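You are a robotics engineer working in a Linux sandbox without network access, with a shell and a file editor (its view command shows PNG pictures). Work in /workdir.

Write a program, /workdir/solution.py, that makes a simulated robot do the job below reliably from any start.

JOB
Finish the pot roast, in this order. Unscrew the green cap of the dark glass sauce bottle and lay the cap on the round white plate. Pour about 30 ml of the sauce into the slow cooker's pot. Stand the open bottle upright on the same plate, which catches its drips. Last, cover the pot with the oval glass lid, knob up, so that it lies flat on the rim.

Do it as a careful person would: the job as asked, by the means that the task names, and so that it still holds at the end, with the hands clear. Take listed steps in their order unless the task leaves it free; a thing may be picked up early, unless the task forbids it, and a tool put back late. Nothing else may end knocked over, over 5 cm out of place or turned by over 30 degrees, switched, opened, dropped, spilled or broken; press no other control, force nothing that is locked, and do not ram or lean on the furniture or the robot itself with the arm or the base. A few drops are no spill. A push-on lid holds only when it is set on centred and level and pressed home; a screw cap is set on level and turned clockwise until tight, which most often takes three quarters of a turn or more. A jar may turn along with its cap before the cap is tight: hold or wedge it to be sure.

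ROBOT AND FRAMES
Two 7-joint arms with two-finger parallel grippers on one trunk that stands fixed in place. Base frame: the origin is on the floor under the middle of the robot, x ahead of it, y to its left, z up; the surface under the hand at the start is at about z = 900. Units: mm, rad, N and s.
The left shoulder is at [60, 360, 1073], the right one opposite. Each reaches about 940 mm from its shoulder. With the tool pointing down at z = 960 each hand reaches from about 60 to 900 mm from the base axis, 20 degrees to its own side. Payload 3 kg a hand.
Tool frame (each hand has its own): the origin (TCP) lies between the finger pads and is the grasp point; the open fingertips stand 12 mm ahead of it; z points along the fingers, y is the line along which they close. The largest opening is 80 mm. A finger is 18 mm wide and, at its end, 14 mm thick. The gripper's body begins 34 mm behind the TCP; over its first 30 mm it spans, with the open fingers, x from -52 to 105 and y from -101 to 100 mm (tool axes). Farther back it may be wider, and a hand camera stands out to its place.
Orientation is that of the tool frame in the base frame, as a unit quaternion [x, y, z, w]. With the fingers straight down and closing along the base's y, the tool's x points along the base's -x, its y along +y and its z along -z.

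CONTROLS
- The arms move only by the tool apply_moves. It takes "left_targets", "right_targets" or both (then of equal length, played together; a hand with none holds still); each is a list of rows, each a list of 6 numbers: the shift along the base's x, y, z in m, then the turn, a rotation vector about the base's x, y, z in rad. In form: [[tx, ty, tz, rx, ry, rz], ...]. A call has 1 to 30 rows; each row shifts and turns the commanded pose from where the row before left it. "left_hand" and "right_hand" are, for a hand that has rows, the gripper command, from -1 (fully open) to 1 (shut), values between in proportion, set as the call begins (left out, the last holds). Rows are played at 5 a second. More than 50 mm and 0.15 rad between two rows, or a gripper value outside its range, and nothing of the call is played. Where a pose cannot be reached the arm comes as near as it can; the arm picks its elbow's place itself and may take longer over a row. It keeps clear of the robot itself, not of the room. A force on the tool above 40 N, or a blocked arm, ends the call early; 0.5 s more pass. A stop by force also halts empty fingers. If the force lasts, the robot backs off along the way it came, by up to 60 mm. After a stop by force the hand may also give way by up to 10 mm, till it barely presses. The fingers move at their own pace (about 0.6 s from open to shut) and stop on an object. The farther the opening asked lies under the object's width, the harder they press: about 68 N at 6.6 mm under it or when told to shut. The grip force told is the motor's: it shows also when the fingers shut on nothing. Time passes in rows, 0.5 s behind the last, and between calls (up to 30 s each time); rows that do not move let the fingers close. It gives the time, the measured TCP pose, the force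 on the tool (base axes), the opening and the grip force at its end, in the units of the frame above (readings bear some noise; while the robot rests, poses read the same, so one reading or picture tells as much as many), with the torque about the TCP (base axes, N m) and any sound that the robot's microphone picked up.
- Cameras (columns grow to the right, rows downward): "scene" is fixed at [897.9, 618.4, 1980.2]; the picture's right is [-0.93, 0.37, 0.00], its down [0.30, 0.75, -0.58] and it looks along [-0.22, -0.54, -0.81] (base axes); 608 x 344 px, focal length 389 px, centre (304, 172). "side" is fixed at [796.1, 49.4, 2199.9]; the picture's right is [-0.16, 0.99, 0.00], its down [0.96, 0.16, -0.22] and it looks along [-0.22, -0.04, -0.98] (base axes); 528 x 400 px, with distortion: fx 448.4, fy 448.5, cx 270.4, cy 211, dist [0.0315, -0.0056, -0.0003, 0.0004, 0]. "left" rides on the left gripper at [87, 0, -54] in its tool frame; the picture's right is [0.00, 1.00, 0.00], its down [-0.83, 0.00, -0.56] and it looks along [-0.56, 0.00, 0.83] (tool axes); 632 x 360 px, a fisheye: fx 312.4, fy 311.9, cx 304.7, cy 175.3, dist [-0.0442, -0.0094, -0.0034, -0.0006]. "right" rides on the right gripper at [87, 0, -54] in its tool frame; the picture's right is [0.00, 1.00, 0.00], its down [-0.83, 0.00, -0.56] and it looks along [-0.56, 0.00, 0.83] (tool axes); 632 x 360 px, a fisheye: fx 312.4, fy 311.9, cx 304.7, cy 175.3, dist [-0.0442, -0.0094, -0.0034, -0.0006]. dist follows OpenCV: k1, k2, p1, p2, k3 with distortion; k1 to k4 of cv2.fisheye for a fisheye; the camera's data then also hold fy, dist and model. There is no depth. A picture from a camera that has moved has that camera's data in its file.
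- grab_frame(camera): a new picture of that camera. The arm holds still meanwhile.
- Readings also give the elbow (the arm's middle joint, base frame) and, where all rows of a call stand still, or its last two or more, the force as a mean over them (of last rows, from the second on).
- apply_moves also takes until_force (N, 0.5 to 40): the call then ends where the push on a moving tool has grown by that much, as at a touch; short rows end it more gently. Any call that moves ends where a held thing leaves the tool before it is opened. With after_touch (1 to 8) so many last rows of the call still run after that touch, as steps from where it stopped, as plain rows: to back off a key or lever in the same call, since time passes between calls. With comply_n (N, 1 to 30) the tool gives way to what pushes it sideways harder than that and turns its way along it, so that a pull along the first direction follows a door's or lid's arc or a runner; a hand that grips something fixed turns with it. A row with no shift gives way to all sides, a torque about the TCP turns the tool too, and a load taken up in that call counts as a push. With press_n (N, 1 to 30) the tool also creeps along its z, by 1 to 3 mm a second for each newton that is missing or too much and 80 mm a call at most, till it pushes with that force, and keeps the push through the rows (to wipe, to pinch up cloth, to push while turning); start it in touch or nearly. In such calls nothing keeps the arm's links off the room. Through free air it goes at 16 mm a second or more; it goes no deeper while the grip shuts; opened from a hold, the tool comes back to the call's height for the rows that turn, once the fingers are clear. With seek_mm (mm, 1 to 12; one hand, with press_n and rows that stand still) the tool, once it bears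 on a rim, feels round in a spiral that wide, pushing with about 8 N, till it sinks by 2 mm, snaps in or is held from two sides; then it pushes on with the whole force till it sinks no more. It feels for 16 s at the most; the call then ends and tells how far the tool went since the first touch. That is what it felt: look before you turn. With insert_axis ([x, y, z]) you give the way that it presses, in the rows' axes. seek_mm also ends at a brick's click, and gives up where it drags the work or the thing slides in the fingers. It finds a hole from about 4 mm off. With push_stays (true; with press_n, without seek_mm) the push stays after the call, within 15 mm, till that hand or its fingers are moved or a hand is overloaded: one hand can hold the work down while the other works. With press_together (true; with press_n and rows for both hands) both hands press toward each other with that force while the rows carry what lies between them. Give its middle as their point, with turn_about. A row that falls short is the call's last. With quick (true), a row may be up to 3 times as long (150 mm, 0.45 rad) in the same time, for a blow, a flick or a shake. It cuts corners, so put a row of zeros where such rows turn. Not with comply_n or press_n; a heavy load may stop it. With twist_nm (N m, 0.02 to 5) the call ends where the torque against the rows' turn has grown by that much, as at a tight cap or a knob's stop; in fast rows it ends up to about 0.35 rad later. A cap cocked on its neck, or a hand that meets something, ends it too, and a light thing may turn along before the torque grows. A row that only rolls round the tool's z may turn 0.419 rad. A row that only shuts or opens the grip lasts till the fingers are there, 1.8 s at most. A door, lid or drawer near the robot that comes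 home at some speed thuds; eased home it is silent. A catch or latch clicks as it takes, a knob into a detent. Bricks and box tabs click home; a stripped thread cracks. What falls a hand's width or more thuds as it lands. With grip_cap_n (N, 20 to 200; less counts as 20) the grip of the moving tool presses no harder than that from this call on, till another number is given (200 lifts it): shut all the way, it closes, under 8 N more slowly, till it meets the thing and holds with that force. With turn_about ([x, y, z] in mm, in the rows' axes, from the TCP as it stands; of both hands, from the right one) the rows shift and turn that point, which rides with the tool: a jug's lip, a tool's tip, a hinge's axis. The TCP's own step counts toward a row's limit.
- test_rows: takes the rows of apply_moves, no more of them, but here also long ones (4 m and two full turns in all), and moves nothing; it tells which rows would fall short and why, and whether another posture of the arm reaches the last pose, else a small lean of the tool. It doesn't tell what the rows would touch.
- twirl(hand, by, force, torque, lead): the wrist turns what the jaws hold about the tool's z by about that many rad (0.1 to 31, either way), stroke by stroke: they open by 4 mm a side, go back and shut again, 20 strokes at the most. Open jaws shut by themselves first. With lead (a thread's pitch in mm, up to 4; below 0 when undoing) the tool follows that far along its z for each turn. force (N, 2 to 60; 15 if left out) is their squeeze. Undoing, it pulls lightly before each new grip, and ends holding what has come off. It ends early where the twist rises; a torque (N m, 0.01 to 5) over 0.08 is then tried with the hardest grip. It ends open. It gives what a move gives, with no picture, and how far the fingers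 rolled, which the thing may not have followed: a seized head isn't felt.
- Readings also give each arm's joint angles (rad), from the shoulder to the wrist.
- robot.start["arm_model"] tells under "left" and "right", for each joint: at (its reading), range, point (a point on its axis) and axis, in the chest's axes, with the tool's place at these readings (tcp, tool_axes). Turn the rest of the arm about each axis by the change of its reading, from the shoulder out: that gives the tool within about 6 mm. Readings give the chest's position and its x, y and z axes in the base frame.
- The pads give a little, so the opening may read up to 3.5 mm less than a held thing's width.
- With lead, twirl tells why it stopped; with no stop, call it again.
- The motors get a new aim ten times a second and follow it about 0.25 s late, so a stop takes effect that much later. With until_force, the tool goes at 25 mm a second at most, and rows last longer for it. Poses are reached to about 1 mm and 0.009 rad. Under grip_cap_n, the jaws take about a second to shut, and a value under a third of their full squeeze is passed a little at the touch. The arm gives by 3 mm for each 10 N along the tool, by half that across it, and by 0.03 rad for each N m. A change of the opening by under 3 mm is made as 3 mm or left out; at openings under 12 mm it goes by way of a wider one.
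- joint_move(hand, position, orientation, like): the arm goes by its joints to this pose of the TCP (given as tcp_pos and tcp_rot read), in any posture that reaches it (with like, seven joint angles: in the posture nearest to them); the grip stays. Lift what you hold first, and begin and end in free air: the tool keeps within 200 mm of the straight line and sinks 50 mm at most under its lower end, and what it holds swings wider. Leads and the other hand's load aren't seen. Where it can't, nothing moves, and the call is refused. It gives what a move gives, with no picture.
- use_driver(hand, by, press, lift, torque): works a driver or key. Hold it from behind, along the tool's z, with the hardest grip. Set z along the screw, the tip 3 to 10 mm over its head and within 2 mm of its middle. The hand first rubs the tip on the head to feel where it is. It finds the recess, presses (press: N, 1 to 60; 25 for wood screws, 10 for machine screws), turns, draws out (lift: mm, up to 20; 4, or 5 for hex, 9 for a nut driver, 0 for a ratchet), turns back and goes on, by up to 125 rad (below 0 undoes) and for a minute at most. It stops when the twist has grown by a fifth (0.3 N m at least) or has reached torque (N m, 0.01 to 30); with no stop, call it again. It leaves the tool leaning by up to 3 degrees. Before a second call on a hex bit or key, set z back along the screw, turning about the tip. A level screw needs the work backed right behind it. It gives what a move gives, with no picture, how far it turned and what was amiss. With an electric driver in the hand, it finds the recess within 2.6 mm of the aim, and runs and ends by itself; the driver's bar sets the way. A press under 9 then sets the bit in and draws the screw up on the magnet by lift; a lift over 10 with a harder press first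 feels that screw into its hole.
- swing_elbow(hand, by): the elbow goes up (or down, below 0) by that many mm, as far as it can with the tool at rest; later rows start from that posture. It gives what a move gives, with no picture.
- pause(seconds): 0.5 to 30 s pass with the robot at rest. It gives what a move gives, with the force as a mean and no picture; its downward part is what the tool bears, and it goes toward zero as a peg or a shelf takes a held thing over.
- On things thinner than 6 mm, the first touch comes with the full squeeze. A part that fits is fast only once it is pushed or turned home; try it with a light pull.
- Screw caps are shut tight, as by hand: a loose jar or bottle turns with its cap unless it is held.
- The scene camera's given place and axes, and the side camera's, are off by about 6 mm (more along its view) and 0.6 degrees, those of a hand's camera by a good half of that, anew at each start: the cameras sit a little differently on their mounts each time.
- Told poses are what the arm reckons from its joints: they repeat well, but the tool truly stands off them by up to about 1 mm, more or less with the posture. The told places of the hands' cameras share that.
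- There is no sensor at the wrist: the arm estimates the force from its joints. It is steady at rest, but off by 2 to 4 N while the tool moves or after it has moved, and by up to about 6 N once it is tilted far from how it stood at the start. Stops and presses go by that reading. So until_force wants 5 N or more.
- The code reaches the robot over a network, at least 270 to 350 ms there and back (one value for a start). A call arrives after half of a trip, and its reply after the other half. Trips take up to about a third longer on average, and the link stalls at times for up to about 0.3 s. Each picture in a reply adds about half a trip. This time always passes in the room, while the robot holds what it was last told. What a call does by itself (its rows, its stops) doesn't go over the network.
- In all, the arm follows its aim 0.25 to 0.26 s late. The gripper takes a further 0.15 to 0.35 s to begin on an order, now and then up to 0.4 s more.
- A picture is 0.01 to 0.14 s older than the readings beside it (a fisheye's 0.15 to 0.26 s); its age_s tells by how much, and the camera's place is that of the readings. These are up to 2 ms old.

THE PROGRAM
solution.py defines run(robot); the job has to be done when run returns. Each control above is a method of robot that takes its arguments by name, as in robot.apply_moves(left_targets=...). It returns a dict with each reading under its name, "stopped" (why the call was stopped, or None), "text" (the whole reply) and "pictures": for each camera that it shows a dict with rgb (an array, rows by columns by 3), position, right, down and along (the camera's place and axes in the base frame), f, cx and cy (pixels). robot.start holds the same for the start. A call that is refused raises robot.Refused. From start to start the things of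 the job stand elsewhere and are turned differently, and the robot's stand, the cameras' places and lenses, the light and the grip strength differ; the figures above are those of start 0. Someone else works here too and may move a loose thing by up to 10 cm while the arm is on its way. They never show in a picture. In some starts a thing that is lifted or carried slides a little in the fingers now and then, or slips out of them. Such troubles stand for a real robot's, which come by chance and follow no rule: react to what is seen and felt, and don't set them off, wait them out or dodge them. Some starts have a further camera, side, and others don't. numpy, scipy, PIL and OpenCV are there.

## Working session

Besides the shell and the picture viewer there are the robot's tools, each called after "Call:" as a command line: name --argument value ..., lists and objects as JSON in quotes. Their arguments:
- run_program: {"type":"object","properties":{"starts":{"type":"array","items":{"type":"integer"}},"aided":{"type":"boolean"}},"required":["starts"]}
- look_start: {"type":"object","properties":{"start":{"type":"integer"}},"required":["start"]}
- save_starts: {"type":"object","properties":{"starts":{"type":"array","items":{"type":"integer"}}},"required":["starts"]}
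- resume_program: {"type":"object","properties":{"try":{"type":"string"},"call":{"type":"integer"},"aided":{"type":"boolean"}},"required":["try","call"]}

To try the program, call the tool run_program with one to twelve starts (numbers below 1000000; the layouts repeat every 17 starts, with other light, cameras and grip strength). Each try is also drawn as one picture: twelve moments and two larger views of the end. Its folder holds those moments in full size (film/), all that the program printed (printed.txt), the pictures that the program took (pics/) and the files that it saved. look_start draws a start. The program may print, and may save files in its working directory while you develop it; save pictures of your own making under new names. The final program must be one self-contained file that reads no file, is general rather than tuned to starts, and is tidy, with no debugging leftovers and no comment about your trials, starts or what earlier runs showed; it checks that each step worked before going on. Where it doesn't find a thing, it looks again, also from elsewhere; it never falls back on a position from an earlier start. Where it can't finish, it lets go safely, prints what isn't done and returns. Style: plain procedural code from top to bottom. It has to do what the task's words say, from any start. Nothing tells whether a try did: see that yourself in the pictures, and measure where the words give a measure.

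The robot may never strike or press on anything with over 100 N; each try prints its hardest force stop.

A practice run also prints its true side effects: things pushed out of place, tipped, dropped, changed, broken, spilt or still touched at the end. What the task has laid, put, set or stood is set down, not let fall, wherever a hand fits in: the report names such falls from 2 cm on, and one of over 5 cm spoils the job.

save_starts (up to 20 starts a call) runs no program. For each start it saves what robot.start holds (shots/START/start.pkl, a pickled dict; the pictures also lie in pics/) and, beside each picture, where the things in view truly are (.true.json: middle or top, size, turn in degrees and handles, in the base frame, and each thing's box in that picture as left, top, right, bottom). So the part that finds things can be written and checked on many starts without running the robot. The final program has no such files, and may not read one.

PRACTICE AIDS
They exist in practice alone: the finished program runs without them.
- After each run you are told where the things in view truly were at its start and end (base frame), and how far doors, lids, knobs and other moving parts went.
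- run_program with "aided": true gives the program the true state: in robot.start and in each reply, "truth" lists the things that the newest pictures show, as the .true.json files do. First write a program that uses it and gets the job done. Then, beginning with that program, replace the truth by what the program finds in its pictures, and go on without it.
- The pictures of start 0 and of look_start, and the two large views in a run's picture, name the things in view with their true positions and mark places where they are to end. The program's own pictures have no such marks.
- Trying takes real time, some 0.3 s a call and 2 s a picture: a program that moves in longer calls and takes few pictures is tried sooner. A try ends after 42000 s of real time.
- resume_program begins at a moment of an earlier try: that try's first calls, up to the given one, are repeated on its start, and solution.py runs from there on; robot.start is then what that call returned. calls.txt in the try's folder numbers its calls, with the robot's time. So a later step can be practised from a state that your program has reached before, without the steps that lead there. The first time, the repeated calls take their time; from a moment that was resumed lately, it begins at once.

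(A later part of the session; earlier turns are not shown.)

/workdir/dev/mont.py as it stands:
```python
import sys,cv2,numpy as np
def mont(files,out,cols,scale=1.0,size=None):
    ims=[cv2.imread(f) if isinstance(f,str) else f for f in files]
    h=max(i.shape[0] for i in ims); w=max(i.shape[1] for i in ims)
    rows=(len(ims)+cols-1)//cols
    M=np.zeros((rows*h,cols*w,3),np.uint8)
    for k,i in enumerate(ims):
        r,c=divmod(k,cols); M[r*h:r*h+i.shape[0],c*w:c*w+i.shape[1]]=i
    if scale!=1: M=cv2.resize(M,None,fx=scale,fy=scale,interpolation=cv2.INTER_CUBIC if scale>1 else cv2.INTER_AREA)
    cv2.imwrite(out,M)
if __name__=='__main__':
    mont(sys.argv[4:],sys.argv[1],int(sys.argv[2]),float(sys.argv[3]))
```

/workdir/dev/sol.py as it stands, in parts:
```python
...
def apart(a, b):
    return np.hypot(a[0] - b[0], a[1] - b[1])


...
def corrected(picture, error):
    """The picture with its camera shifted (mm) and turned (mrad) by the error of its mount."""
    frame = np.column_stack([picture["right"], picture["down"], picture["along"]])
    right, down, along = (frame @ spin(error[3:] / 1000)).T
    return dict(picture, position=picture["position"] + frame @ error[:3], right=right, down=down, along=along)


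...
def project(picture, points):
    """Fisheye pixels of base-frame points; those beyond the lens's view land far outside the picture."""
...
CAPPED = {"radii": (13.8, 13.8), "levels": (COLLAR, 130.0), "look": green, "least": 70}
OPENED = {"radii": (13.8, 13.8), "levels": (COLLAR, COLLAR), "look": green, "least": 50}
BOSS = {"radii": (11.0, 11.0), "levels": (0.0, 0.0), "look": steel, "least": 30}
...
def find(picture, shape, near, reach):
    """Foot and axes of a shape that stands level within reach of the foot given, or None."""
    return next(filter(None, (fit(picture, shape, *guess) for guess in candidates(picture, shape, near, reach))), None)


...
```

View /tmp/v/a.png

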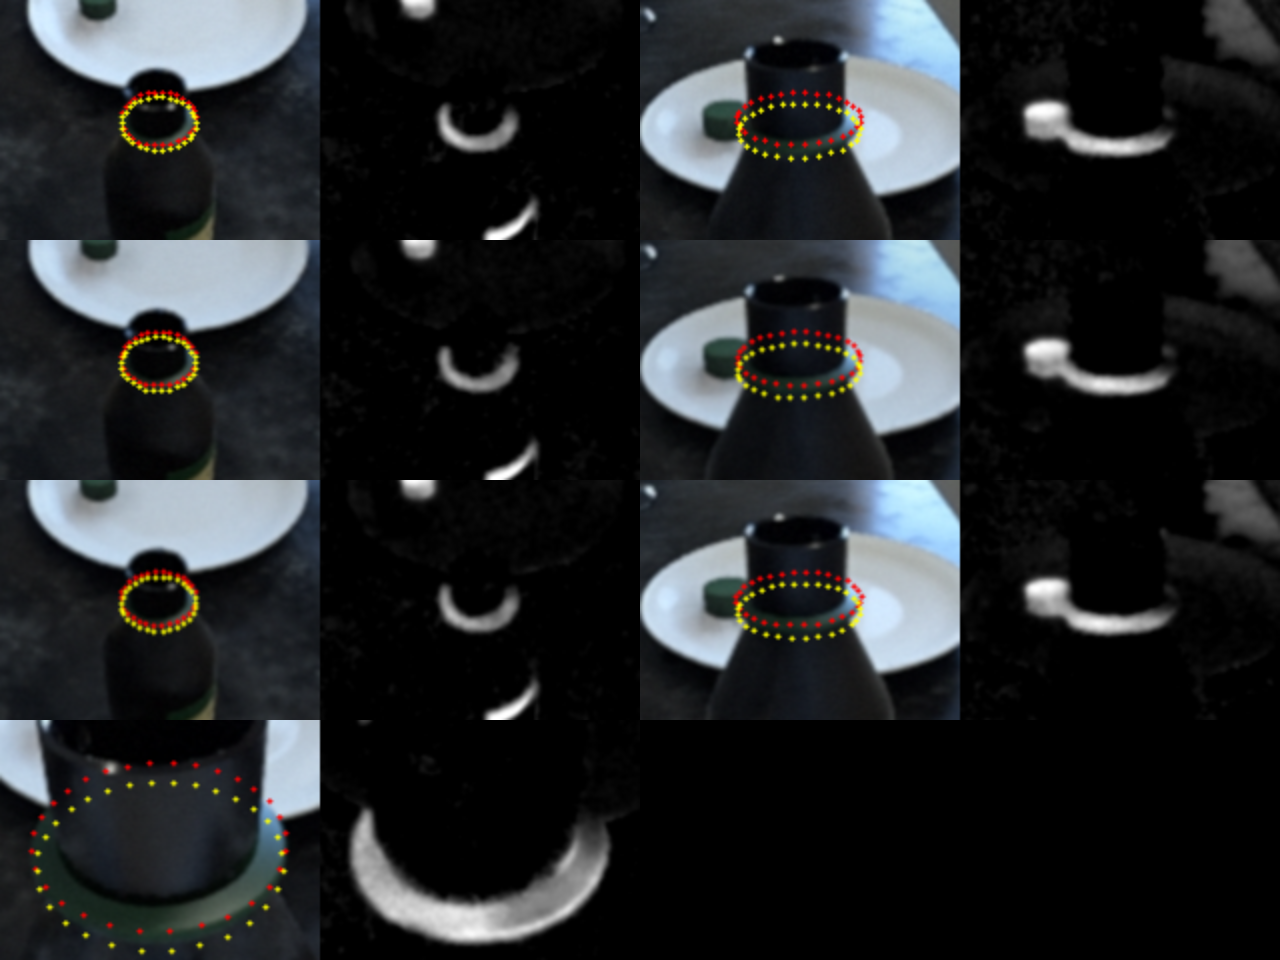

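```bash
cd /workdir; cat > /tmp/t5.py <<'E'
import sys,pickle,glob; sys.path.insert(0,'/workdir/dev')
import numpy as np, sol, cv2, data
from multiprocessing import Pool
sol.state['calibrated']=True
def one(r):
    out=[]
    L=data.log(r)
    for e in L:
        if e['cam'] not in('left','right'): continue
        T=e['all']; b=[t for n,t in T.items() if n.startswith('brown')]; c=T.get('bottle cap')
        if not b or not c: continue
        b=data.C(b[0]); c=data.C(c)
        if b[2]>972 or c[2]>930: continue
        pic=sol.corrected(e['pic'],np.array(e['mount']))
        foot=np.array([b[0],b[1],903.]); d=np.linalg.norm(pic['position']-foot-[0,0,110])
        px=sol.project(pic,foot+[0,0,110])
        if d>300 or d<90 or not(20<px[0]<610 and 20<px[1]<340): continue
        res=[]
        for least in (50,40):
            sol.OPENED['least']=least
            f=sol.find(pic,sol.OPENED,foot+[3,-2,0],130 if e['cam']=='right' else 20) or (e['cam']=='left' and sol.fit(pic,sol.OPENED,foot)) or None
            res.append(None if f is None else round(sol.apart(f[0],foot),1))
        out.append((r,e['n'],e['cam'],round(d),res))
    return out
rs=[r.split('/')[1] for r in sorted(glob.glob('runs/02[0-9]*/log.pkl'))]
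with Pool(4) as p: R=sum(p.map(one,rs),[])
print(len(R))
for x in R:
    if any(v is None or v>6 for v in x[4]): print(x)
E
OMP_NUM_THREADS=1 timeout 560 python3 /tmp/t5.py
```

```text
114
('020_start14', 153, 'left', 133, [np.float64(6.7), np.float64(6.7)])
('020_start15', 228, 'right', 257, [np.float64(23.2), np.float64(23.2)])
('020_start15', 247, 'right', 258, [np.float64(23.4), np.float64(23.4)])
('020_start15', 266, 'right', 259, [None, np.float64(22.3)])
('020_start15', 285, 'right', 261, [None, np.float64(23.5)])
('020_start15', 304, 'right', 262, [np.float64(0.8), np.float64(23.5)])
('020_start6', 157, 'left', 134, [np.float64(8.5), np.float64(8.5)])
('024_start27', 152, 'left', 142, [np.float64(6.3), np.float64(6.3)])
('024_start31', 148, 'left', 140, [np.float64(7.0), np.float64(7.0)])
('024_start32', 180, 'left', 133, [np.float64(7.1), np.float64(7.1)])
('024_start33', 167, 'left', 137, [np.float64(8.1), np.float64(8.1)])
('025_start37', 202, 'left', 143, [np.float64(9.1), np.float64(9.1)])
('025_start38', 255, 'left', 137, [np.float64(9.4), np.float64(9.4)])
('025_start39', 206, 'left', 140, [None, np.float64(3.9)])
('025_start39', 239, 'left', 139, [None, np.float64(3.2)])
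('025_start39', 290, 'left', 132, [np.float64(9.4), np.float64(9.4)])
('025_start40', 202, 'left', 150, [np.float64(7.9), np.float64(7.9)])
```

```bash
cd /workdir; sed -i 's/"levels": (COLLAR, COLLAR), "look": green, "least": 50}/"levels": (COLLAR, COLLAR), "look": green, "least": 44}/' dev/sol.py; sed -i 's/for least in (50,40)/for least in (44,)/' /tmp/t5.py; OMP_NUM_THREADS=1 timeout 560 python3 /tmp/t5.py; cp dev/sol.py solution.py; python3 -c "import ast;ast.parse(open('solution.py').read())"
```

```text
114
('020_start14', 153, 'left', 133, [np.float64(6.7)])
('020_start15', 228, 'right', 257, [np.float64(23.2)])
('020_start15', 247, 'right', 258, [np.float64(23.4)])
('020_start15', 266, 'right', 259, [None])
('020_start15', 285, 'right', 261, [np.float64(23.5)])
('020_start15', 304, 'right', 262, [np.float64(23.5)])
('020_start6', 157, 'left', 134, [np.float64(8.5)])
('024_start27', 152, 'left', 142, [np.float64(6.3)])
('024_start31', 148, 'left', 140, [np.float64(7.0)])
('024_start32', 180, 'left', 133, [np.float64(7.1)])
('024_start33', 167, 'left', 137, [np.float64(8.1)])
('025_start37', 202, 'left', 143, [np.float64(9.1)])
('025_start38', 255, 'left', 137, [np.float64(9.4)])
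('025_start39', 290, 'left', 132, [np.float64(9.4)])
('025_start40', 202, 'left', 150, [np.float64(7.9)])
```

Call:
run_program --starts '[41,42,43,44,45,46,47,48,49,50]'

```text
start 41: the program ran to its end; ended at 360 s after 214 calls; force stops 0; side effects: none; picture: runs/026_start41/film.png
truly, at the start (base frame, mm): browning sauce bottle middle [434.0, 246.0, 963.0], turned -159.0 degrees; side plate middle [461.0, -101.0, 910.0], turned 89.0 degrees; slow cooker pot middle [750.0, 150.0, 1036.0], turned -90.0 degrees; glass lid middle [742.0, -296.0, 938.0], turned -2.0 degrees; pot rim top [750.0, 150.0, 1092.0], turned -90.0 degrees; bottle cap middle [434.0, 246.0, 1021.0], turned -159.0 degrees; onion piece middle [674.0, 227.0, 1065.0], turned -162.0 degrees; onion piece middle [728.0, 279.0, 1066.0], turned -82.0 degrees; onion piece middle [669.0, 154.0, 1066.0], turned -6.0 degrees
truly, at the end (base frame, mm): browning sauce bottle middle [447.0, -104.0, 969.0], turned -159.0 degrees; side plate middle [461.0, -101.0, 910.0], turned 89.0 degrees; slow cooker pot middle [750.0, 150.0, 1036.0], turned -90.0 degrees; glass lid middle [751.0, 150.0, 1131.0], turned 91.0 degrees; pot rim top [750.0, 150.0, 1092.0], turned -90.0 degrees; onion piece middle [681.0, 249.0, 1067.0], turned -27.0 degrees; onion piece middle [695.0, 264.0, 1066.0], turned -9.0 degrees
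truly, parts that move: heat dial turns from -60 (shut) to 60 (open) degrees: -60 at the start, -60 to -60 on the way, -60 at the end; clear key slides from 0 (shut) to 2 (open) mm: -0 at the start, -0 to -0 on the way, -0 at the end; timer key slides from 0 (shut) to 2 (open) mm: -0 at the start, -0 to -0 on the way, -0 at the end
Done

start 42: the program ran to its end; ended at 358 s after 204 calls; force stops 0; side effects: none; picture: runs/026_start42/film.png
truly, at the start (base frame, mm): browning sauce bottle middle [395.0, 227.0, 963.0], turned -27.0 degrees; side plate middle [358.0, -192.0, 910.0], turned 92.0 degrees; slow cooker pot middle [700.0, 200.0, 1036.0], turned -90.0 degrees; glass lid middle [692.0, -246.0, 938.0], turned -2.0 degrees; pot rim top [700.0, 200.0, 1092.0], turned -90.0 degrees; onion piece middle [624.0, 277.0, 1065.0], turned -162.0 degrees; onion piece middle [678.0, 329.0, 1066.0], turned -82.0 degrees; onion piece middle [619.0, 204.0, 1066.0], turned -6.0 degrees; bottle cap middle [395.0, 227.0, 1021.0], turned -27.0 degrees; onion piece middle [644.0, 182.0, 1066.0], turned -128.0 degrees; onion piece middle [658.0, 140.0, 1065.0], turned -114.0 degrees
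truly, at the end (base frame, mm): browning sauce bottle middle [345.0, -197.0, 969.0], turned -38.0 degrees; side plate middle [358.0, -192.0, 910.0], turned 92.0 degrees; slow cooker pot middle [700.0, 200.0, 1036.0], turned -90.0 degrees; glass lid middle [700.0, 199.0, 1131.0], turned 90.0 degrees; pot rim top [700.0, 200.0, 1092.0], turned -90.0 degrees; onion piece middle [631.0, 299.0, 1067.0], turned -28.0 degrees; onion piece middle [645.0, 314.0, 1066.0], turned -9.0 degrees; onion piece middle [657.0, 324.0, 1067.0], turned -19.0 degrees; onion piece middle [647.0, 302.0, 1066.0], turned -2.0 degrees; onion piece middle [624.0, 277.0, 1066.0], turned -162.0 degrees; onion piece middle [678.0, 329.0, 1067.0], turned -82.0 degrees; onion piece middle [673.0, 297.0, 1067.0], turned -43.0 degrees; onion piece middle [702.0, 335.0, 1066.0], turned -29.0 degrees; onion piece middle [721.0, 331.0, 1066.0], turned -143.0 degrees; onion piece middle [619.0, 204.0, 1066.0], turned -6.0 degrees
truly, parts that move: heat dial turns from -60 (shut) to 60 (open) degrees: -60 at the start, -60 to -60 on the way, -60 at the end; timer key slides from 0 (shut) to 2 (open) mm: -0 at the start, -0 to -0 on the way, -0 at the end; clear key slides from 0 (shut) to 2 (open) mm: -0 at the start, -0 to -0 on the way, -0 at the end
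Done

start 43: the program ran to its end; ended at 440 s after 257 calls; force stops 0; side effects: none; picture: runs/026_start43/film.png
truly, at the start (base frame, mm): browning sauce bottle middle [553.0, -61.0, 963.0], turned -175.0 degrees; side plate middle [378.0, -167.0, 910.0], turned 108.0 degrees; slow cooker pot middle [750.0, 100.0, 1036.0], turned -90.0 degrees; glass lid middle [742.0, -346.0, 938.0], turned -2.0 degrees; pot rim top [750.0, 100.0, 1092.0], turned -90.0 degrees; onion piece middle [669.0, 104.0, 1066.0], turned -6.0 degrees; onion piece middle [674.0, 177.0, 1065.0], turned -162.0 degrees; onion piece middle [694.0, 82.0, 1066.0], turned -128.0 degrees; onion piece middle [728.0, 229.0, 1066.0], turned -82.0 degrees; onion piece middle [708.0, 40.0, 1065.0], turned -114.0 degrees; heat dial middle [586.0, 145.0, 972.0], turned to -60.0 degrees (shut -60.0, open 60.0); bottle cap middle [553.0, -61.0, 1021.0], turned -175.0 degrees; beef roast middle [749.0, 125.0, 1026.0], turned -91.0 degrees; carrot slice middle [820.0, 169.0, 1064.0], turned -58.0 degrees; celery slice middle [779.0, 4.0, 1066.0], turned -87.0 degrees; onion piece middle [758.0, -32.0, 1065.0], turned -150.0 degrees
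truly, at the end (base frame, mm): browning sauce bottle middle [360.0, -170.0, 969.0], turned -167.0 degrees; side plate middle [378.0, -167.0, 910.0], turned 108.0 degrees; slow cooker pot middle [750.0, 100.0, 1036.0], turned -90.0 degrees; glass lid middle [751.0, 99.0, 1131.0], turned 90.0 degrees; pot rim top [750.0, 100.0, 1092.0], turned -90.0 degrees
truly, parts that move: heat dial turns from -60 (shut) to 60 (open) degrees: -60 at the start, -60 to -60 on the way, -60 at the end; clear key slides from 0 (shut) to 2 (open) mm: -0 at the start, -0 to -0 on the way, -0 at the end; timer key slides from 0 (shut) to 2 (open) mm: -0 at the start, -0 to -0 on the way, -0 at the end
Trying to unscrew the cap: the bottle is not in the left hand's grip
Done

start 44: the program ran to its end; ended at 397 s after 235 calls; force stops 0; side effects: none; picture: runs/026_start44/film.png
truly, at the start (base frame, mm): browning sauce bottle middle [274.0, 157.0, 963.0], turned -150.0 degrees; side plate middle [323.0, -209.0, 910.0], turned 169.0 degrees; slow cooker pot middle [700.0, 200.0, 1036.0], turned -90.0 degrees; glass lid middle [692.0, -246.0, 938.0], turned -2.0 degrees; pot rim top [700.0, 200.0, 1092.0], turned -90.0 degrees; onion piece middle [624.0, 277.0, 1065.0], turned -162.0 degrees; onion piece middle [645.0, 314.0, 1065.0], turned -9.0 degrees; onion piece middle [647.0, 302.0, 1065.0], turned -1.0 degrees; onion piece middle [619.0, 204.0, 1066.0], turned -6.0 degrees; onion piece middle [673.0, 297.0, 1067.0], turned -43.0 degrees; onion piece middle [678.0, 329.0, 1066.0], turned -82.0 degrees; onion piece middle [644.0, 182.0, 1066.0], turned -128.0 degrees; onion piece middle [658.0, 140.0, 1065.0], turned -114.0 degrees; onion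 piece middle [643.0, 85.0, 1066.0], turned -67.0 degrees; carrot slice middle [770.0, 269.0, 1064.0], turned -58.0 degrees; onion piece middle [710.0, 144.0, 1065.0], turned -152.0 degrees
truly, at the end (base frame, mm): browning sauce bottle middle [305.0, -214.0, 969.0], turned -113.0 degrees; side plate middle [323.0, -209.0, 910.0], turned 169.0 degrees; slow cooker pot middle [700.0, 200.0, 1036.0], turned -90.0 degrees; glass lid middle [701.0, 199.0, 1131.0], turned 90.0 degrees; pot rim top [700.0, 200.0, 1092.0], turned -90.0 degrees; onion piece middle [631.0, 299.0, 1067.0], turned -27.0 degrees; onion piece middle [645.0, 314.0, 1066.0], turned -8.0 degrees; onion piece middle [657.0, 324.0, 1067.0], turned -21.0 degrees; onion piece middle [647.0, 302.0, 1065.0], turned -1.0 degrees; onion piece middle [624.0, 277.0, 1066.0], turned -162.0 degrees; onion piece middle [678.0, 329.0, 1067.0], turned -82.0 degrees; onion piece middle [673.0, 297.0, 1067.0], turned -43.0 degrees; onion piece middle [702.0, 335.0, 1066.0], turned -29.0 degrees; onion piece middle [721.0, 331.0, 1066.0], turned -143.0 degrees; onion piece middle [619.0, 204.0, 1066.0], turned -6.0 degrees
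truly, parts that move: heat dial turns from -60 (shut) to 60 (open) degrees: -60 at the start, -60 to -60 on the way, -60 at the end; clear key slides from 0 (shut) to 2 (open) mm: -0 at the start, -0 to -0 on the way, -0 at the end; timer key slides from 0 (shut) to 2 (open) mm: -0 at the start, -0 to -0 on the way, -0 at the end; crockery cupboard drawer slides from 0 (shut) to 475 (open) mm: 0 at the start, 0 to 0 on the way, 0 at the end
Trying to cover the pot: the lid is not in the left hand's grip
Done

start 45: the program ran to its end; ended at 357 s after 209 calls; force stops 0; side effects: none; picture: runs/026_start45/film.png
truly, at the start (base frame, mm): browning sauce bottle middle [512.0, -168.0, 963.0], turned -42.0 degrees; side plate middle [403.0, -355.0, 910.0], turned 17.0 degrees; slow cooker pot middle [750.0, 100.0, 1036.0], turned -90.0 degrees; glass lid middle [742.0, -346.0, 938.0], turned -2.0 degrees; pot rim top [750.0, 100.0, 1092.0], turned -90.0 degrees; bottle cap middle [512.0, -168.0, 1021.0], turned -41.0 degrees
truly, at the end (base frame, mm): browning sauce bottle middle [392.0, -351.0, 969.0], turned -64.0 degrees; side plate middle [403.0, -355.0, 910.0], turned 17.0 degrees; slow cooker pot middle [750.0, 100.0, 1036.0], turned -90.0 degrees; glass lid middle [751.0, 100.0, 1131.0], turned 90.0 degrees; pot rim top [750.0, 100.0, 1092.0], turned -90.0 degrees; bottle cap middle [442.0, -352.0, 914.0], turned 100.0 degrees
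truly, parts that move: heat dial turns from -60 (shut) to 60 (open) degrees: -60 at the start, -60 to -60 on the way, -60 at the end; crockery cupboard drawer slides from 0 (shut) to 475 (open) mm: 0 at the start, 0 to 0 on the way, 0 at the end; clear key slides from 0 (shut) to 2 (open) mm: -0 at the start, -0 to -0 on the way, -0 at the end; timer key slides from 0 (shut) to 2 (open) mm: -0 at the start, -0 to -0 on the way, -0 at the end
Trying to fetch the lid: the lid is no longer where it lay
Done

start 46: the program ran to its end; ended at 390 s after 223 calls; force stops 0; side effects: none; picture: runs/026_start46/film.png
truly, at the start (base frame, mm): browning sauce bottle middle [529.0, 128.0, 963.0], turned -52.0 degrees; side plate middle [403.0, -279.0, 910.0], turned 53.0 degrees; slow cooker pot middle [750.0, 150.0, 1036.0], turned -90.0 degrees; glass lid middle [742.0, -296.0, 938.0], turned -2.0 degrees; pot rim top [750.0, 150.0, 1092.0], turned -90.0 degrees; bottle cap middle [529.0, 128.0, 1021.0], turned -52.0 degrees; onion piece middle [674.0, 227.0, 1065.0], turned -162.0 degrees; onion piece middle [669.0, 154.0, 1066.0], turned -6.0 degrees; onion piece middle [694.0, 132.0, 1066.0], turned -128.0 degrees; heat dial middle [586.0, 195.0, 972.0], turned to -60.0 degrees (shut -60.0, open 60.0); onion piece middle [728.0, 279.0, 1066.0], turned -82.0 degrees; onion piece middle [708.0, 90.0, 1065.0], turned -114.0 degrees
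truly, at the end (base frame, mm): browning sauce bottle middle [385.0, -283.0, 969.0], turned -52.0 degrees; side plate middle [403.0, -279.0, 910.0], turned 53.0 degrees; slow cooker pot middle [750.0, 150.0, 1036.0], turned -90.0 degrees; glass lid middle [751.0, 149.0, 1131.0], turned 90.0 degrees; pot rim top [750.0, 150.0, 1092.0], turned -90.0 degrees
truly, parts that move: heat dial turns from -60 (shut) to 60 (open) degrees: -60 at the start, -60 to -60 on the way, -60 at the end; crockery cupboard drawer slides from 0 (shut) to 475 (open) mm: 0 at the start, 0 to 0 on the way, 0 at the end; timer key slides from 0 (shut) to 2 (open) mm: -0 at the start, -0 to -0 on the way, -0 at the end; clear key slides from 0 (shut) to 2 (open) mm: -0 at the start, -0 to -0 on the way, -0 at the end
Done

start 47: the program ran to its end; ended at 431 s after 247 calls; force stops 0; side effects: none; picture: runs/026_start47/film.png
truly, at the start (base frame, mm): browning sauce bottle middle [300.0, 139.0, 963.0], turned -168.0 degrees; side plate middle [384.0, -243.0, 910.0], turned 88.0 degrees; slow cooker pot middle [700.0, 100.0, 1036.0], turned -90.0 degrees; glass lid middle [692.0, -346.0, 938.0], turned -2.0 degrees; pot rim top [700.0, 100.0, 1092.0], turned -90.0 degrees; onion piece middle [624.0, 177.0, 1065.0], turned -162.0 degrees; onion piece middle [644.0, 82.0, 1066.0], turned -128.0 degrees; onion piece middle [619.0, 104.0, 1066.0], turned -6.0 degrees; bottle cap middle [300.0, 139.0, 1021.0], turned -168.0 degrees; onion piece middle [678.0, 229.0, 1066.0], turned -82.0 degrees; onion piece middle [746.0, 23.0, 1065.0], turned -45.0 degrees
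truly, at the end (base frame, mm): browning sauce bottle middle [366.0, -246.0, 969.0], turned -136.0 degrees; side plate middle [384.0, -243.0, 910.0], turned 88.0 degrees; slow cooker pot middle [700.0, 100.0, 1036.0], turned -90.0 degrees; glass lid middle [701.0, 100.0, 1131.0], turned 90.0 degrees; pot rim top [700.0, 100.0, 1092.0], turned -90.0 degrees
truly, parts that move: heat dial turns from -60 (shut) to 60 (open) degrees: -60 at the start, -60 to -60 on the way, -60 at the end; clear key slides from 0 (shut) to 2 (open) mm: -0 at the start, -0 to -0 on the way, -0 at the end; timer key slides from 0 (shut) to 2 (open) mm: -0 at the start, -0 to -0 on the way, -0 at the end
Trying to cover the pot: the lid is not in the left hand's grip
Trying to cover the pot: the lid is not in the left hand's grip
Done

start 48: the program ran to its end; ended at 365 s after 221 calls; force stops 0; side effects: none; picture: runs/026_start48/film.png
truly, at the start (base frame, mm): browning sauce bottle middle [440.0, 104.0, 963.0], turned -36.0 degrees; side plate middle [368.0, -162.0, 910.0], turned -174.0 degrees; slow cooker pot middle [750.0, 150.0, 1036.0], turned -90.0 degrees; glass lid middle [742.0, -296.0, 938.0], turned -2.0 degrees; pot rim top [750.0, 150.0, 1092.0], turned -90.0 degrees; onion piece middle [674.0, 227.0, 1065.0], turned -162.0 degrees; onion piece middle [669.0, 154.0, 1066.0], turned -6.0 degrees; onion piece middle [694.0, 132.0, 1066.0], turned -128.0 degrees; onion piece middle [728.0, 279.0, 1066.0], turned -82.0 degrees; onion piece middle [708.0, 90.0, 1065.0], turned -114.0 degrees; onion piece middle [693.0, 35.0, 1066.0], turned -67.0 degrees; bottle cap middle [440.0, 104.0, 1021.0], turned -36.0 degrees; beef roast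 middle [749.0, 175.0, 1026.0], turned -91.0 degrees; heat dial middle [586.0, 195.0, 972.0], turned to -60.0 degrees (shut -60.0, open 60.0); carrot slice middle [820.0, 219.0, 1064.0], turned -58.0 degrees; celery slice middle [829.0, 175.0, 1066.0], turned -145.0 degrees
truly, at the end (base frame, mm): browning sauce bottle middle [349.0, -163.0, 969.0], turned -36.0 degrees; side plate middle [368.0, -162.0, 910.0], turned -174.0 degrees; slow cooker pot middle [750.0, 150.0, 1036.0], turned -90.0 degrees; glass lid middle [751.0, 149.0, 1131.0], turned 90.0 degrees; pot rim top [750.0, 150.0, 1092.0], turned -90.0 degrees; onion piece middle [681.0, 249.0, 1067.0], turned -27.0 degrees; onion piece middle [695.0, 264.0, 1066.0], turned -9.0 degrees
truly, parts that move: heat dial turns from -60 (shut) to 60 (open) degrees: -60 at the start, -60 to -60 on the way, -60 at the end; timer key slides from 0 (shut) to 2 (open) mm: -0 at the start, -0 to -0 on the way, -0 at the end; clear key slides from 0 (shut) to 2 (open) mm: -0 at the start, -0 to -0 on the way, -0 at the end
Trying to cover the pot: the lid is no longer where it lay
Done

start 49: the program ran to its end; ended at 394 s after 227 calls; force stops 0; side effects: none; picture: runs/026_start49/film.png
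truly, at the start (base frame, mm): browning sauce bottle middle [411.0, -101.0, 963.0], turned -113.0 degrees; side plate middle [378.0, -307.0, 910.0], turned 62.0 degrees; slow cooker pot middle [750.0, 100.0, 1036.0], turned -90.0 degrees; glass lid middle [742.0, -346.0, 938.0], turned -2.0 degrees; pot rim top [750.0, 100.0, 1092.0], turned -90.0 degrees; bottle cap middle [411.0, -101.0, 1021.0], turned -113.0 degrees; onion piece middle [669.0, 104.0, 1066.0], turned -6.0 degrees; onion piece middle [674.0, 177.0, 1065.0], turned -162.0 degrees; onion piece middle [694.0, 82.0, 1066.0], turned -128.0 degrees; onion piece middle [708.0, 40.0, 1065.0], turned -114.0 degrees; heat dial middle [586.0, 145.0, 972.0], turned to -60.0 degrees (shut -60.0, open 60.0)
truly, at the end (base frame, mm): browning sauce bottle middle [362.0, -309.0, 969.0], turned -113.0 degrees; side plate middle [378.0, -307.0, 910.0], turned 62.0 degrees; slow cooker pot middle [750.0, 100.0, 1036.0], turned -90.0 degrees; glass lid middle [751.0, 100.0, 1131.0], turned 90.0 degrees; pot rim top [750.0, 100.0, 1092.0], turned -90.0 degrees
truly, parts that move: heat dial turns from -60 (shut) to 60 (open) degrees: -60 at the start, -60 to -60 on the way, -60 at the end; crockery cupboard drawer slides from 0 (shut) to 475 (open) mm: 0 at the start, 0 to 0 on the way, 0 at the end; clear key slides from 0 (shut) to 2 (open) mm: -0 at the start, -0 to -0 on the way, -0 at the end; timer key slides from 0 (shut) to 2 (open) mm: -0 at the start, -0 to -0 on the way, -0 at the end
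Trying to fetch the lid: the lid is no longer where it lay
Done

start 50: the program ran to its end; ended at 416 s after 233 calls; force stops 0; side effects: none; picture: runs/026_start50/film.png
truly, at the start (base frame, mm): browning sauce bottle middle [531.0, 226.0, 963.0], turned 76.0 degrees; side plate middle [377.0, -118.0, 910.0], turned 9.0 degrees; slow cooker pot middle [750.0, 200.0, 1036.0], turned -90.0 degrees; glass lid middle [742.0, -246.0, 938.0], turned -2.0 degrees; pot rim top [750.0, 200.0, 1092.0], turned -90.0 degrees; bottle cap middle [531.0, 226.0, 1021.0], turned 76.0 degrees; onion piece middle [674.0, 277.0, 1065.0], turned -162.0 degrees; onion piece middle [669.0, 204.0, 1066.0], turned -6.0 degrees; onion piece middle [728.0, 329.0, 1066.0], turned -82.0 degrees; onion piece middle [694.0, 182.0, 1066.0], turned -128.0 degrees; heat dial middle [586.0, 245.0, 972.0], turned to -60.0 degrees (shut -60.0, open 60.0); onion piece middle [708.0, 140.0, 1065.0], turned -114.0 degrees; onion piece middle [758.0, 68.0, 1065.0], turned -150.0 degrees
truly, at the end (base frame, mm): browning sauce bottle middle [358.0, -119.0, 969.0], turned 75.0 degrees; side plate middle [377.0, -118.0, 910.0], turned 9.0 degrees; slow cooker pot middle [750.0, 200.0, 1036.0], turned -90.0 degrees; glass lid middle [751.0, 200.0, 1131.0], turned 90.0 degrees; pot rim top [750.0, 200.0, 1092.0], turned -90.0 degrees; celery slice middle [678.0, 307.0, 1067.0], turned -153.0 degrees; onion piece middle [681.0, 299.0, 1067.0], turned -31.0 degrees; onion piece middle [695.0, 314.0, 1066.0], turned -9.0 degrees; onion piece middle [707.0, 324.0, 1067.0], turned -20.0 degrees; onion piece middle [674.0, 277.0, 1066.0], turned -162.0 degrees; onion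 piece middle [697.0, 302.0, 1066.0], turned -1.0 degrees; onion piece middle [728.0, 329.0, 1067.0], turned -82.0 degrees
truly, parts that move: heat dial turns from -60 (shut) to 60 (open) degrees: -60 at the start, -60 to -60 on the way, -60 at the end; clear key slides from 0 (shut) to 2 (open) mm: -0 at the start, -0 to -0 on the way, -0 at the end; timer key slides from 0 (shut) to 2 (open) mm: -0 at the start, -0 to -0 on the way, -0 at the end
Done
```

```bash
cd /workdir; cp dev/sol.py dev/sol_v3.py; ls runs/026_start41 runs/026_start41/film; ls runs/026_start41/pics | tail -8; python3 -c "
from PIL import Image; print(Image.open('runs/026_start41/film.png').size)"; cat dev/calib.py
```

```text
runs/026_start41:
calls.txt
film
film.png
pics
printed.txt
solution.py

runs/026_start41/film:
00_0s.png
01_22s.png
02_46s.png
03_65s.png
04_91s.png
05_111s.png
06_142s.png
07_168s.png
08_213s.png
09_252s.png
10_312s.png
11_360s.png
240_right.json
240_right.png
242_right.json
242_right.png
246_right.json
246_right.png
248_right.json
248_right.png
(1280, 1000)
import sys; sys.path.insert(0,'/workdir/dev')
import sol, wrap
from sol import *
MODE='C'
def away():
    move('right',(np.array([430,-450,1250.]),state['right'][1]))
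def dump():
    def at(th):
        t=np.radians(th); rot=level(np.radians(-100))@spin([0,t,0])
        lip=np.array([state['pot'][0][0]-350,40,960+max(126*np.cos(t),25)]); return lip-rot@LIP,rot
    print('final', state['last tilt'])
    carry('left',(at_height(load_pose('left')[0],1050),level(-np.pi/2)),at(40),at(75),step=30)
    carry('left',at(125),turn=0.1,still=25)
def run(robot):
    w=wrap.Wrap(robot); w.hook(sol)
    if MODE=='C': sol.pour=lambda:None
    def stop():
        dump(); raise KeyboardInterrupt
    sol.stand_bottle=stop
    try: sol.run(w)
    except KeyboardInterrupt: pass
    finally: w.save()
```

View /workdir/runs/026_start47/film.png

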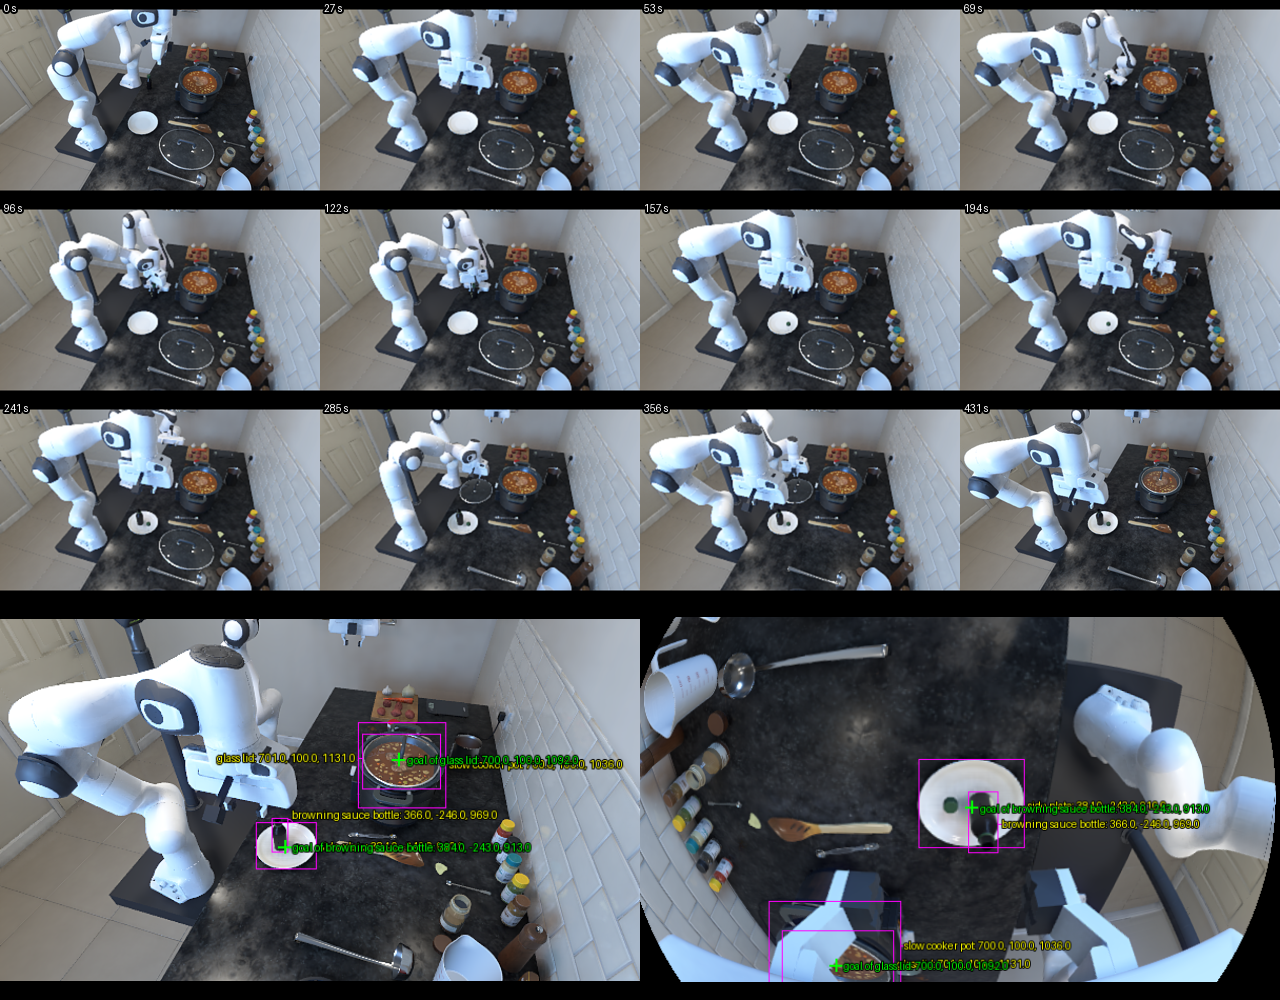

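```bash
cd /workdir; cat > dev/ends.py <<'E'
import sys,glob,cv2,numpy as np; sys.path.insert(0,'/workdir/dev')
from mont import mont
ims=[]
for d in sorted(glob.glob(f'/workdir/runs/{sys.argv[1]}_start*'),key=lambda s:int(s.split('start')[-1])):
    key=lambda f:int(f.split('/')[-1].split('_')[0])
    R=sorted(glob.glob(d+'/pics/*_right.png'),key=key); L=sorted(glob.glob(d+'/pics/*_left.png'),key=key)
    a=cv2.imread(R[-1])[20:260,180:440]; b=cv2.resize(cv2.imread(L[-1])[:,80:540],(307,240))
    i=np.hstack([a,b]); cv2.putText(i,d.split('start')[-1],(4,24),0,0.9,(0,255,255),2); ims.append(i)
mont(ims,'/tmp/v/a.png',3,0.9)
E
python3 dev/ends.py 026
```

```text
(no output)
```

View /tmp/v/a.png

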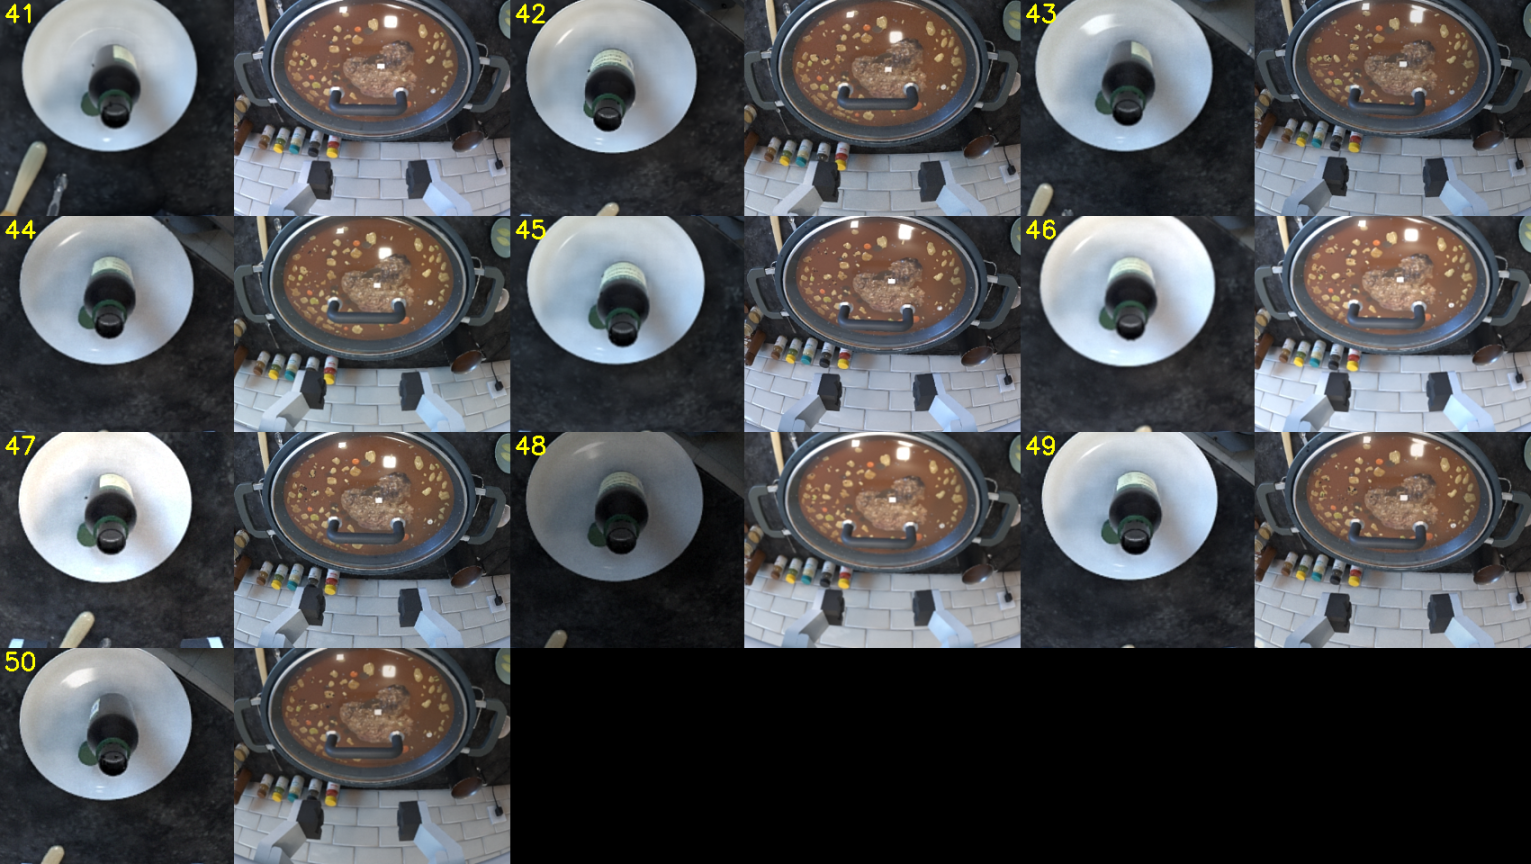

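```bash
cd /workdir; head -c 600 runs/026_start41/calls.txt; echo; sed -n 88,125p runs/026_start41/calls.txt | cut -c1-170; cp dev/calib.py solution.py; grep -n MODE solution.py
```

```text
1 3.6 s apply_moves
2 7.5 s apply_moves
3 7.8 s grab_frame
4 8.4 s grab_frame
5 11.9 s apply_moves
6 12.3 s grab_frame
7 16.0 s apply_moves
8 16.4 s grab_frame
9 22.0 s apply_moves
10 22.3 s grab_frame
11 25.3 s apply_moves
12 26.6 s apply_moves
13 26.9 s grab_frame
14 27.5 s grab_frame
15 30.9 s apply_moves
16 31.2 s grab_frame
17 34.6 s apply_moves
18 35.0 s grab_frame
19 38.6 s apply_moves
20 39.0 s grab_frame
21 41.3 s apply_moves
22 42.4 s apply_moves
23 46.4 s apply_moves
24 47.6 s apply_moves
25 48.0 s grab_frame
26 50.5 s apply_moves
27 50.9 s grab_frame
28 52.5 s apply_moves
29 53.6 s
88 165.2 s apply_moves
89 165.6 s grab_frame
90 166.1 s grab_frame
91 168.2 s apply_moves
92 168.5 s grab_frame
93 170.1 s apply_moves
94 170.5 s grab_frame
95 172.2 s apply_moves
96 172.5 s grab_frame
97 173.9 s apply_moves
98 174.2 s grab_frame
99 175.8 s apply_moves
100 176.1 s grab_frame
101 177.5 s apply_moves
102 177.8 s grab_frame
103 179.1 s apply_moves
104 179.4 s grab_frame
105 180.6 s apply_moves
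106 180.9 s grab_frame
107 182.2 s apply_moves
108 182.5 s grab_frame
109 183.8 s apply_moves
110 184.2 s grab_frame
111 185.4 s apply_moves
112 185.7 s grab_frame
113 186.9 s apply_moves
114 187.2 s grab_frame
115 188.4 s apply_moves
116 188.8 s grab_frame
117 190.0 s apply_moves
118 190.4 s grab_frame
119 191.7 s apply_moves
120 192.0 s grab_frame
121 193.3 s apply_moves
122 193.6 s grab_frame
123 194.8 s apply_moves
124 195.1 s grab_frame
125 196.4 s apply_moves
4:MODE='C'
16:    if MODE=='C': sol.pour=lambda:None
```

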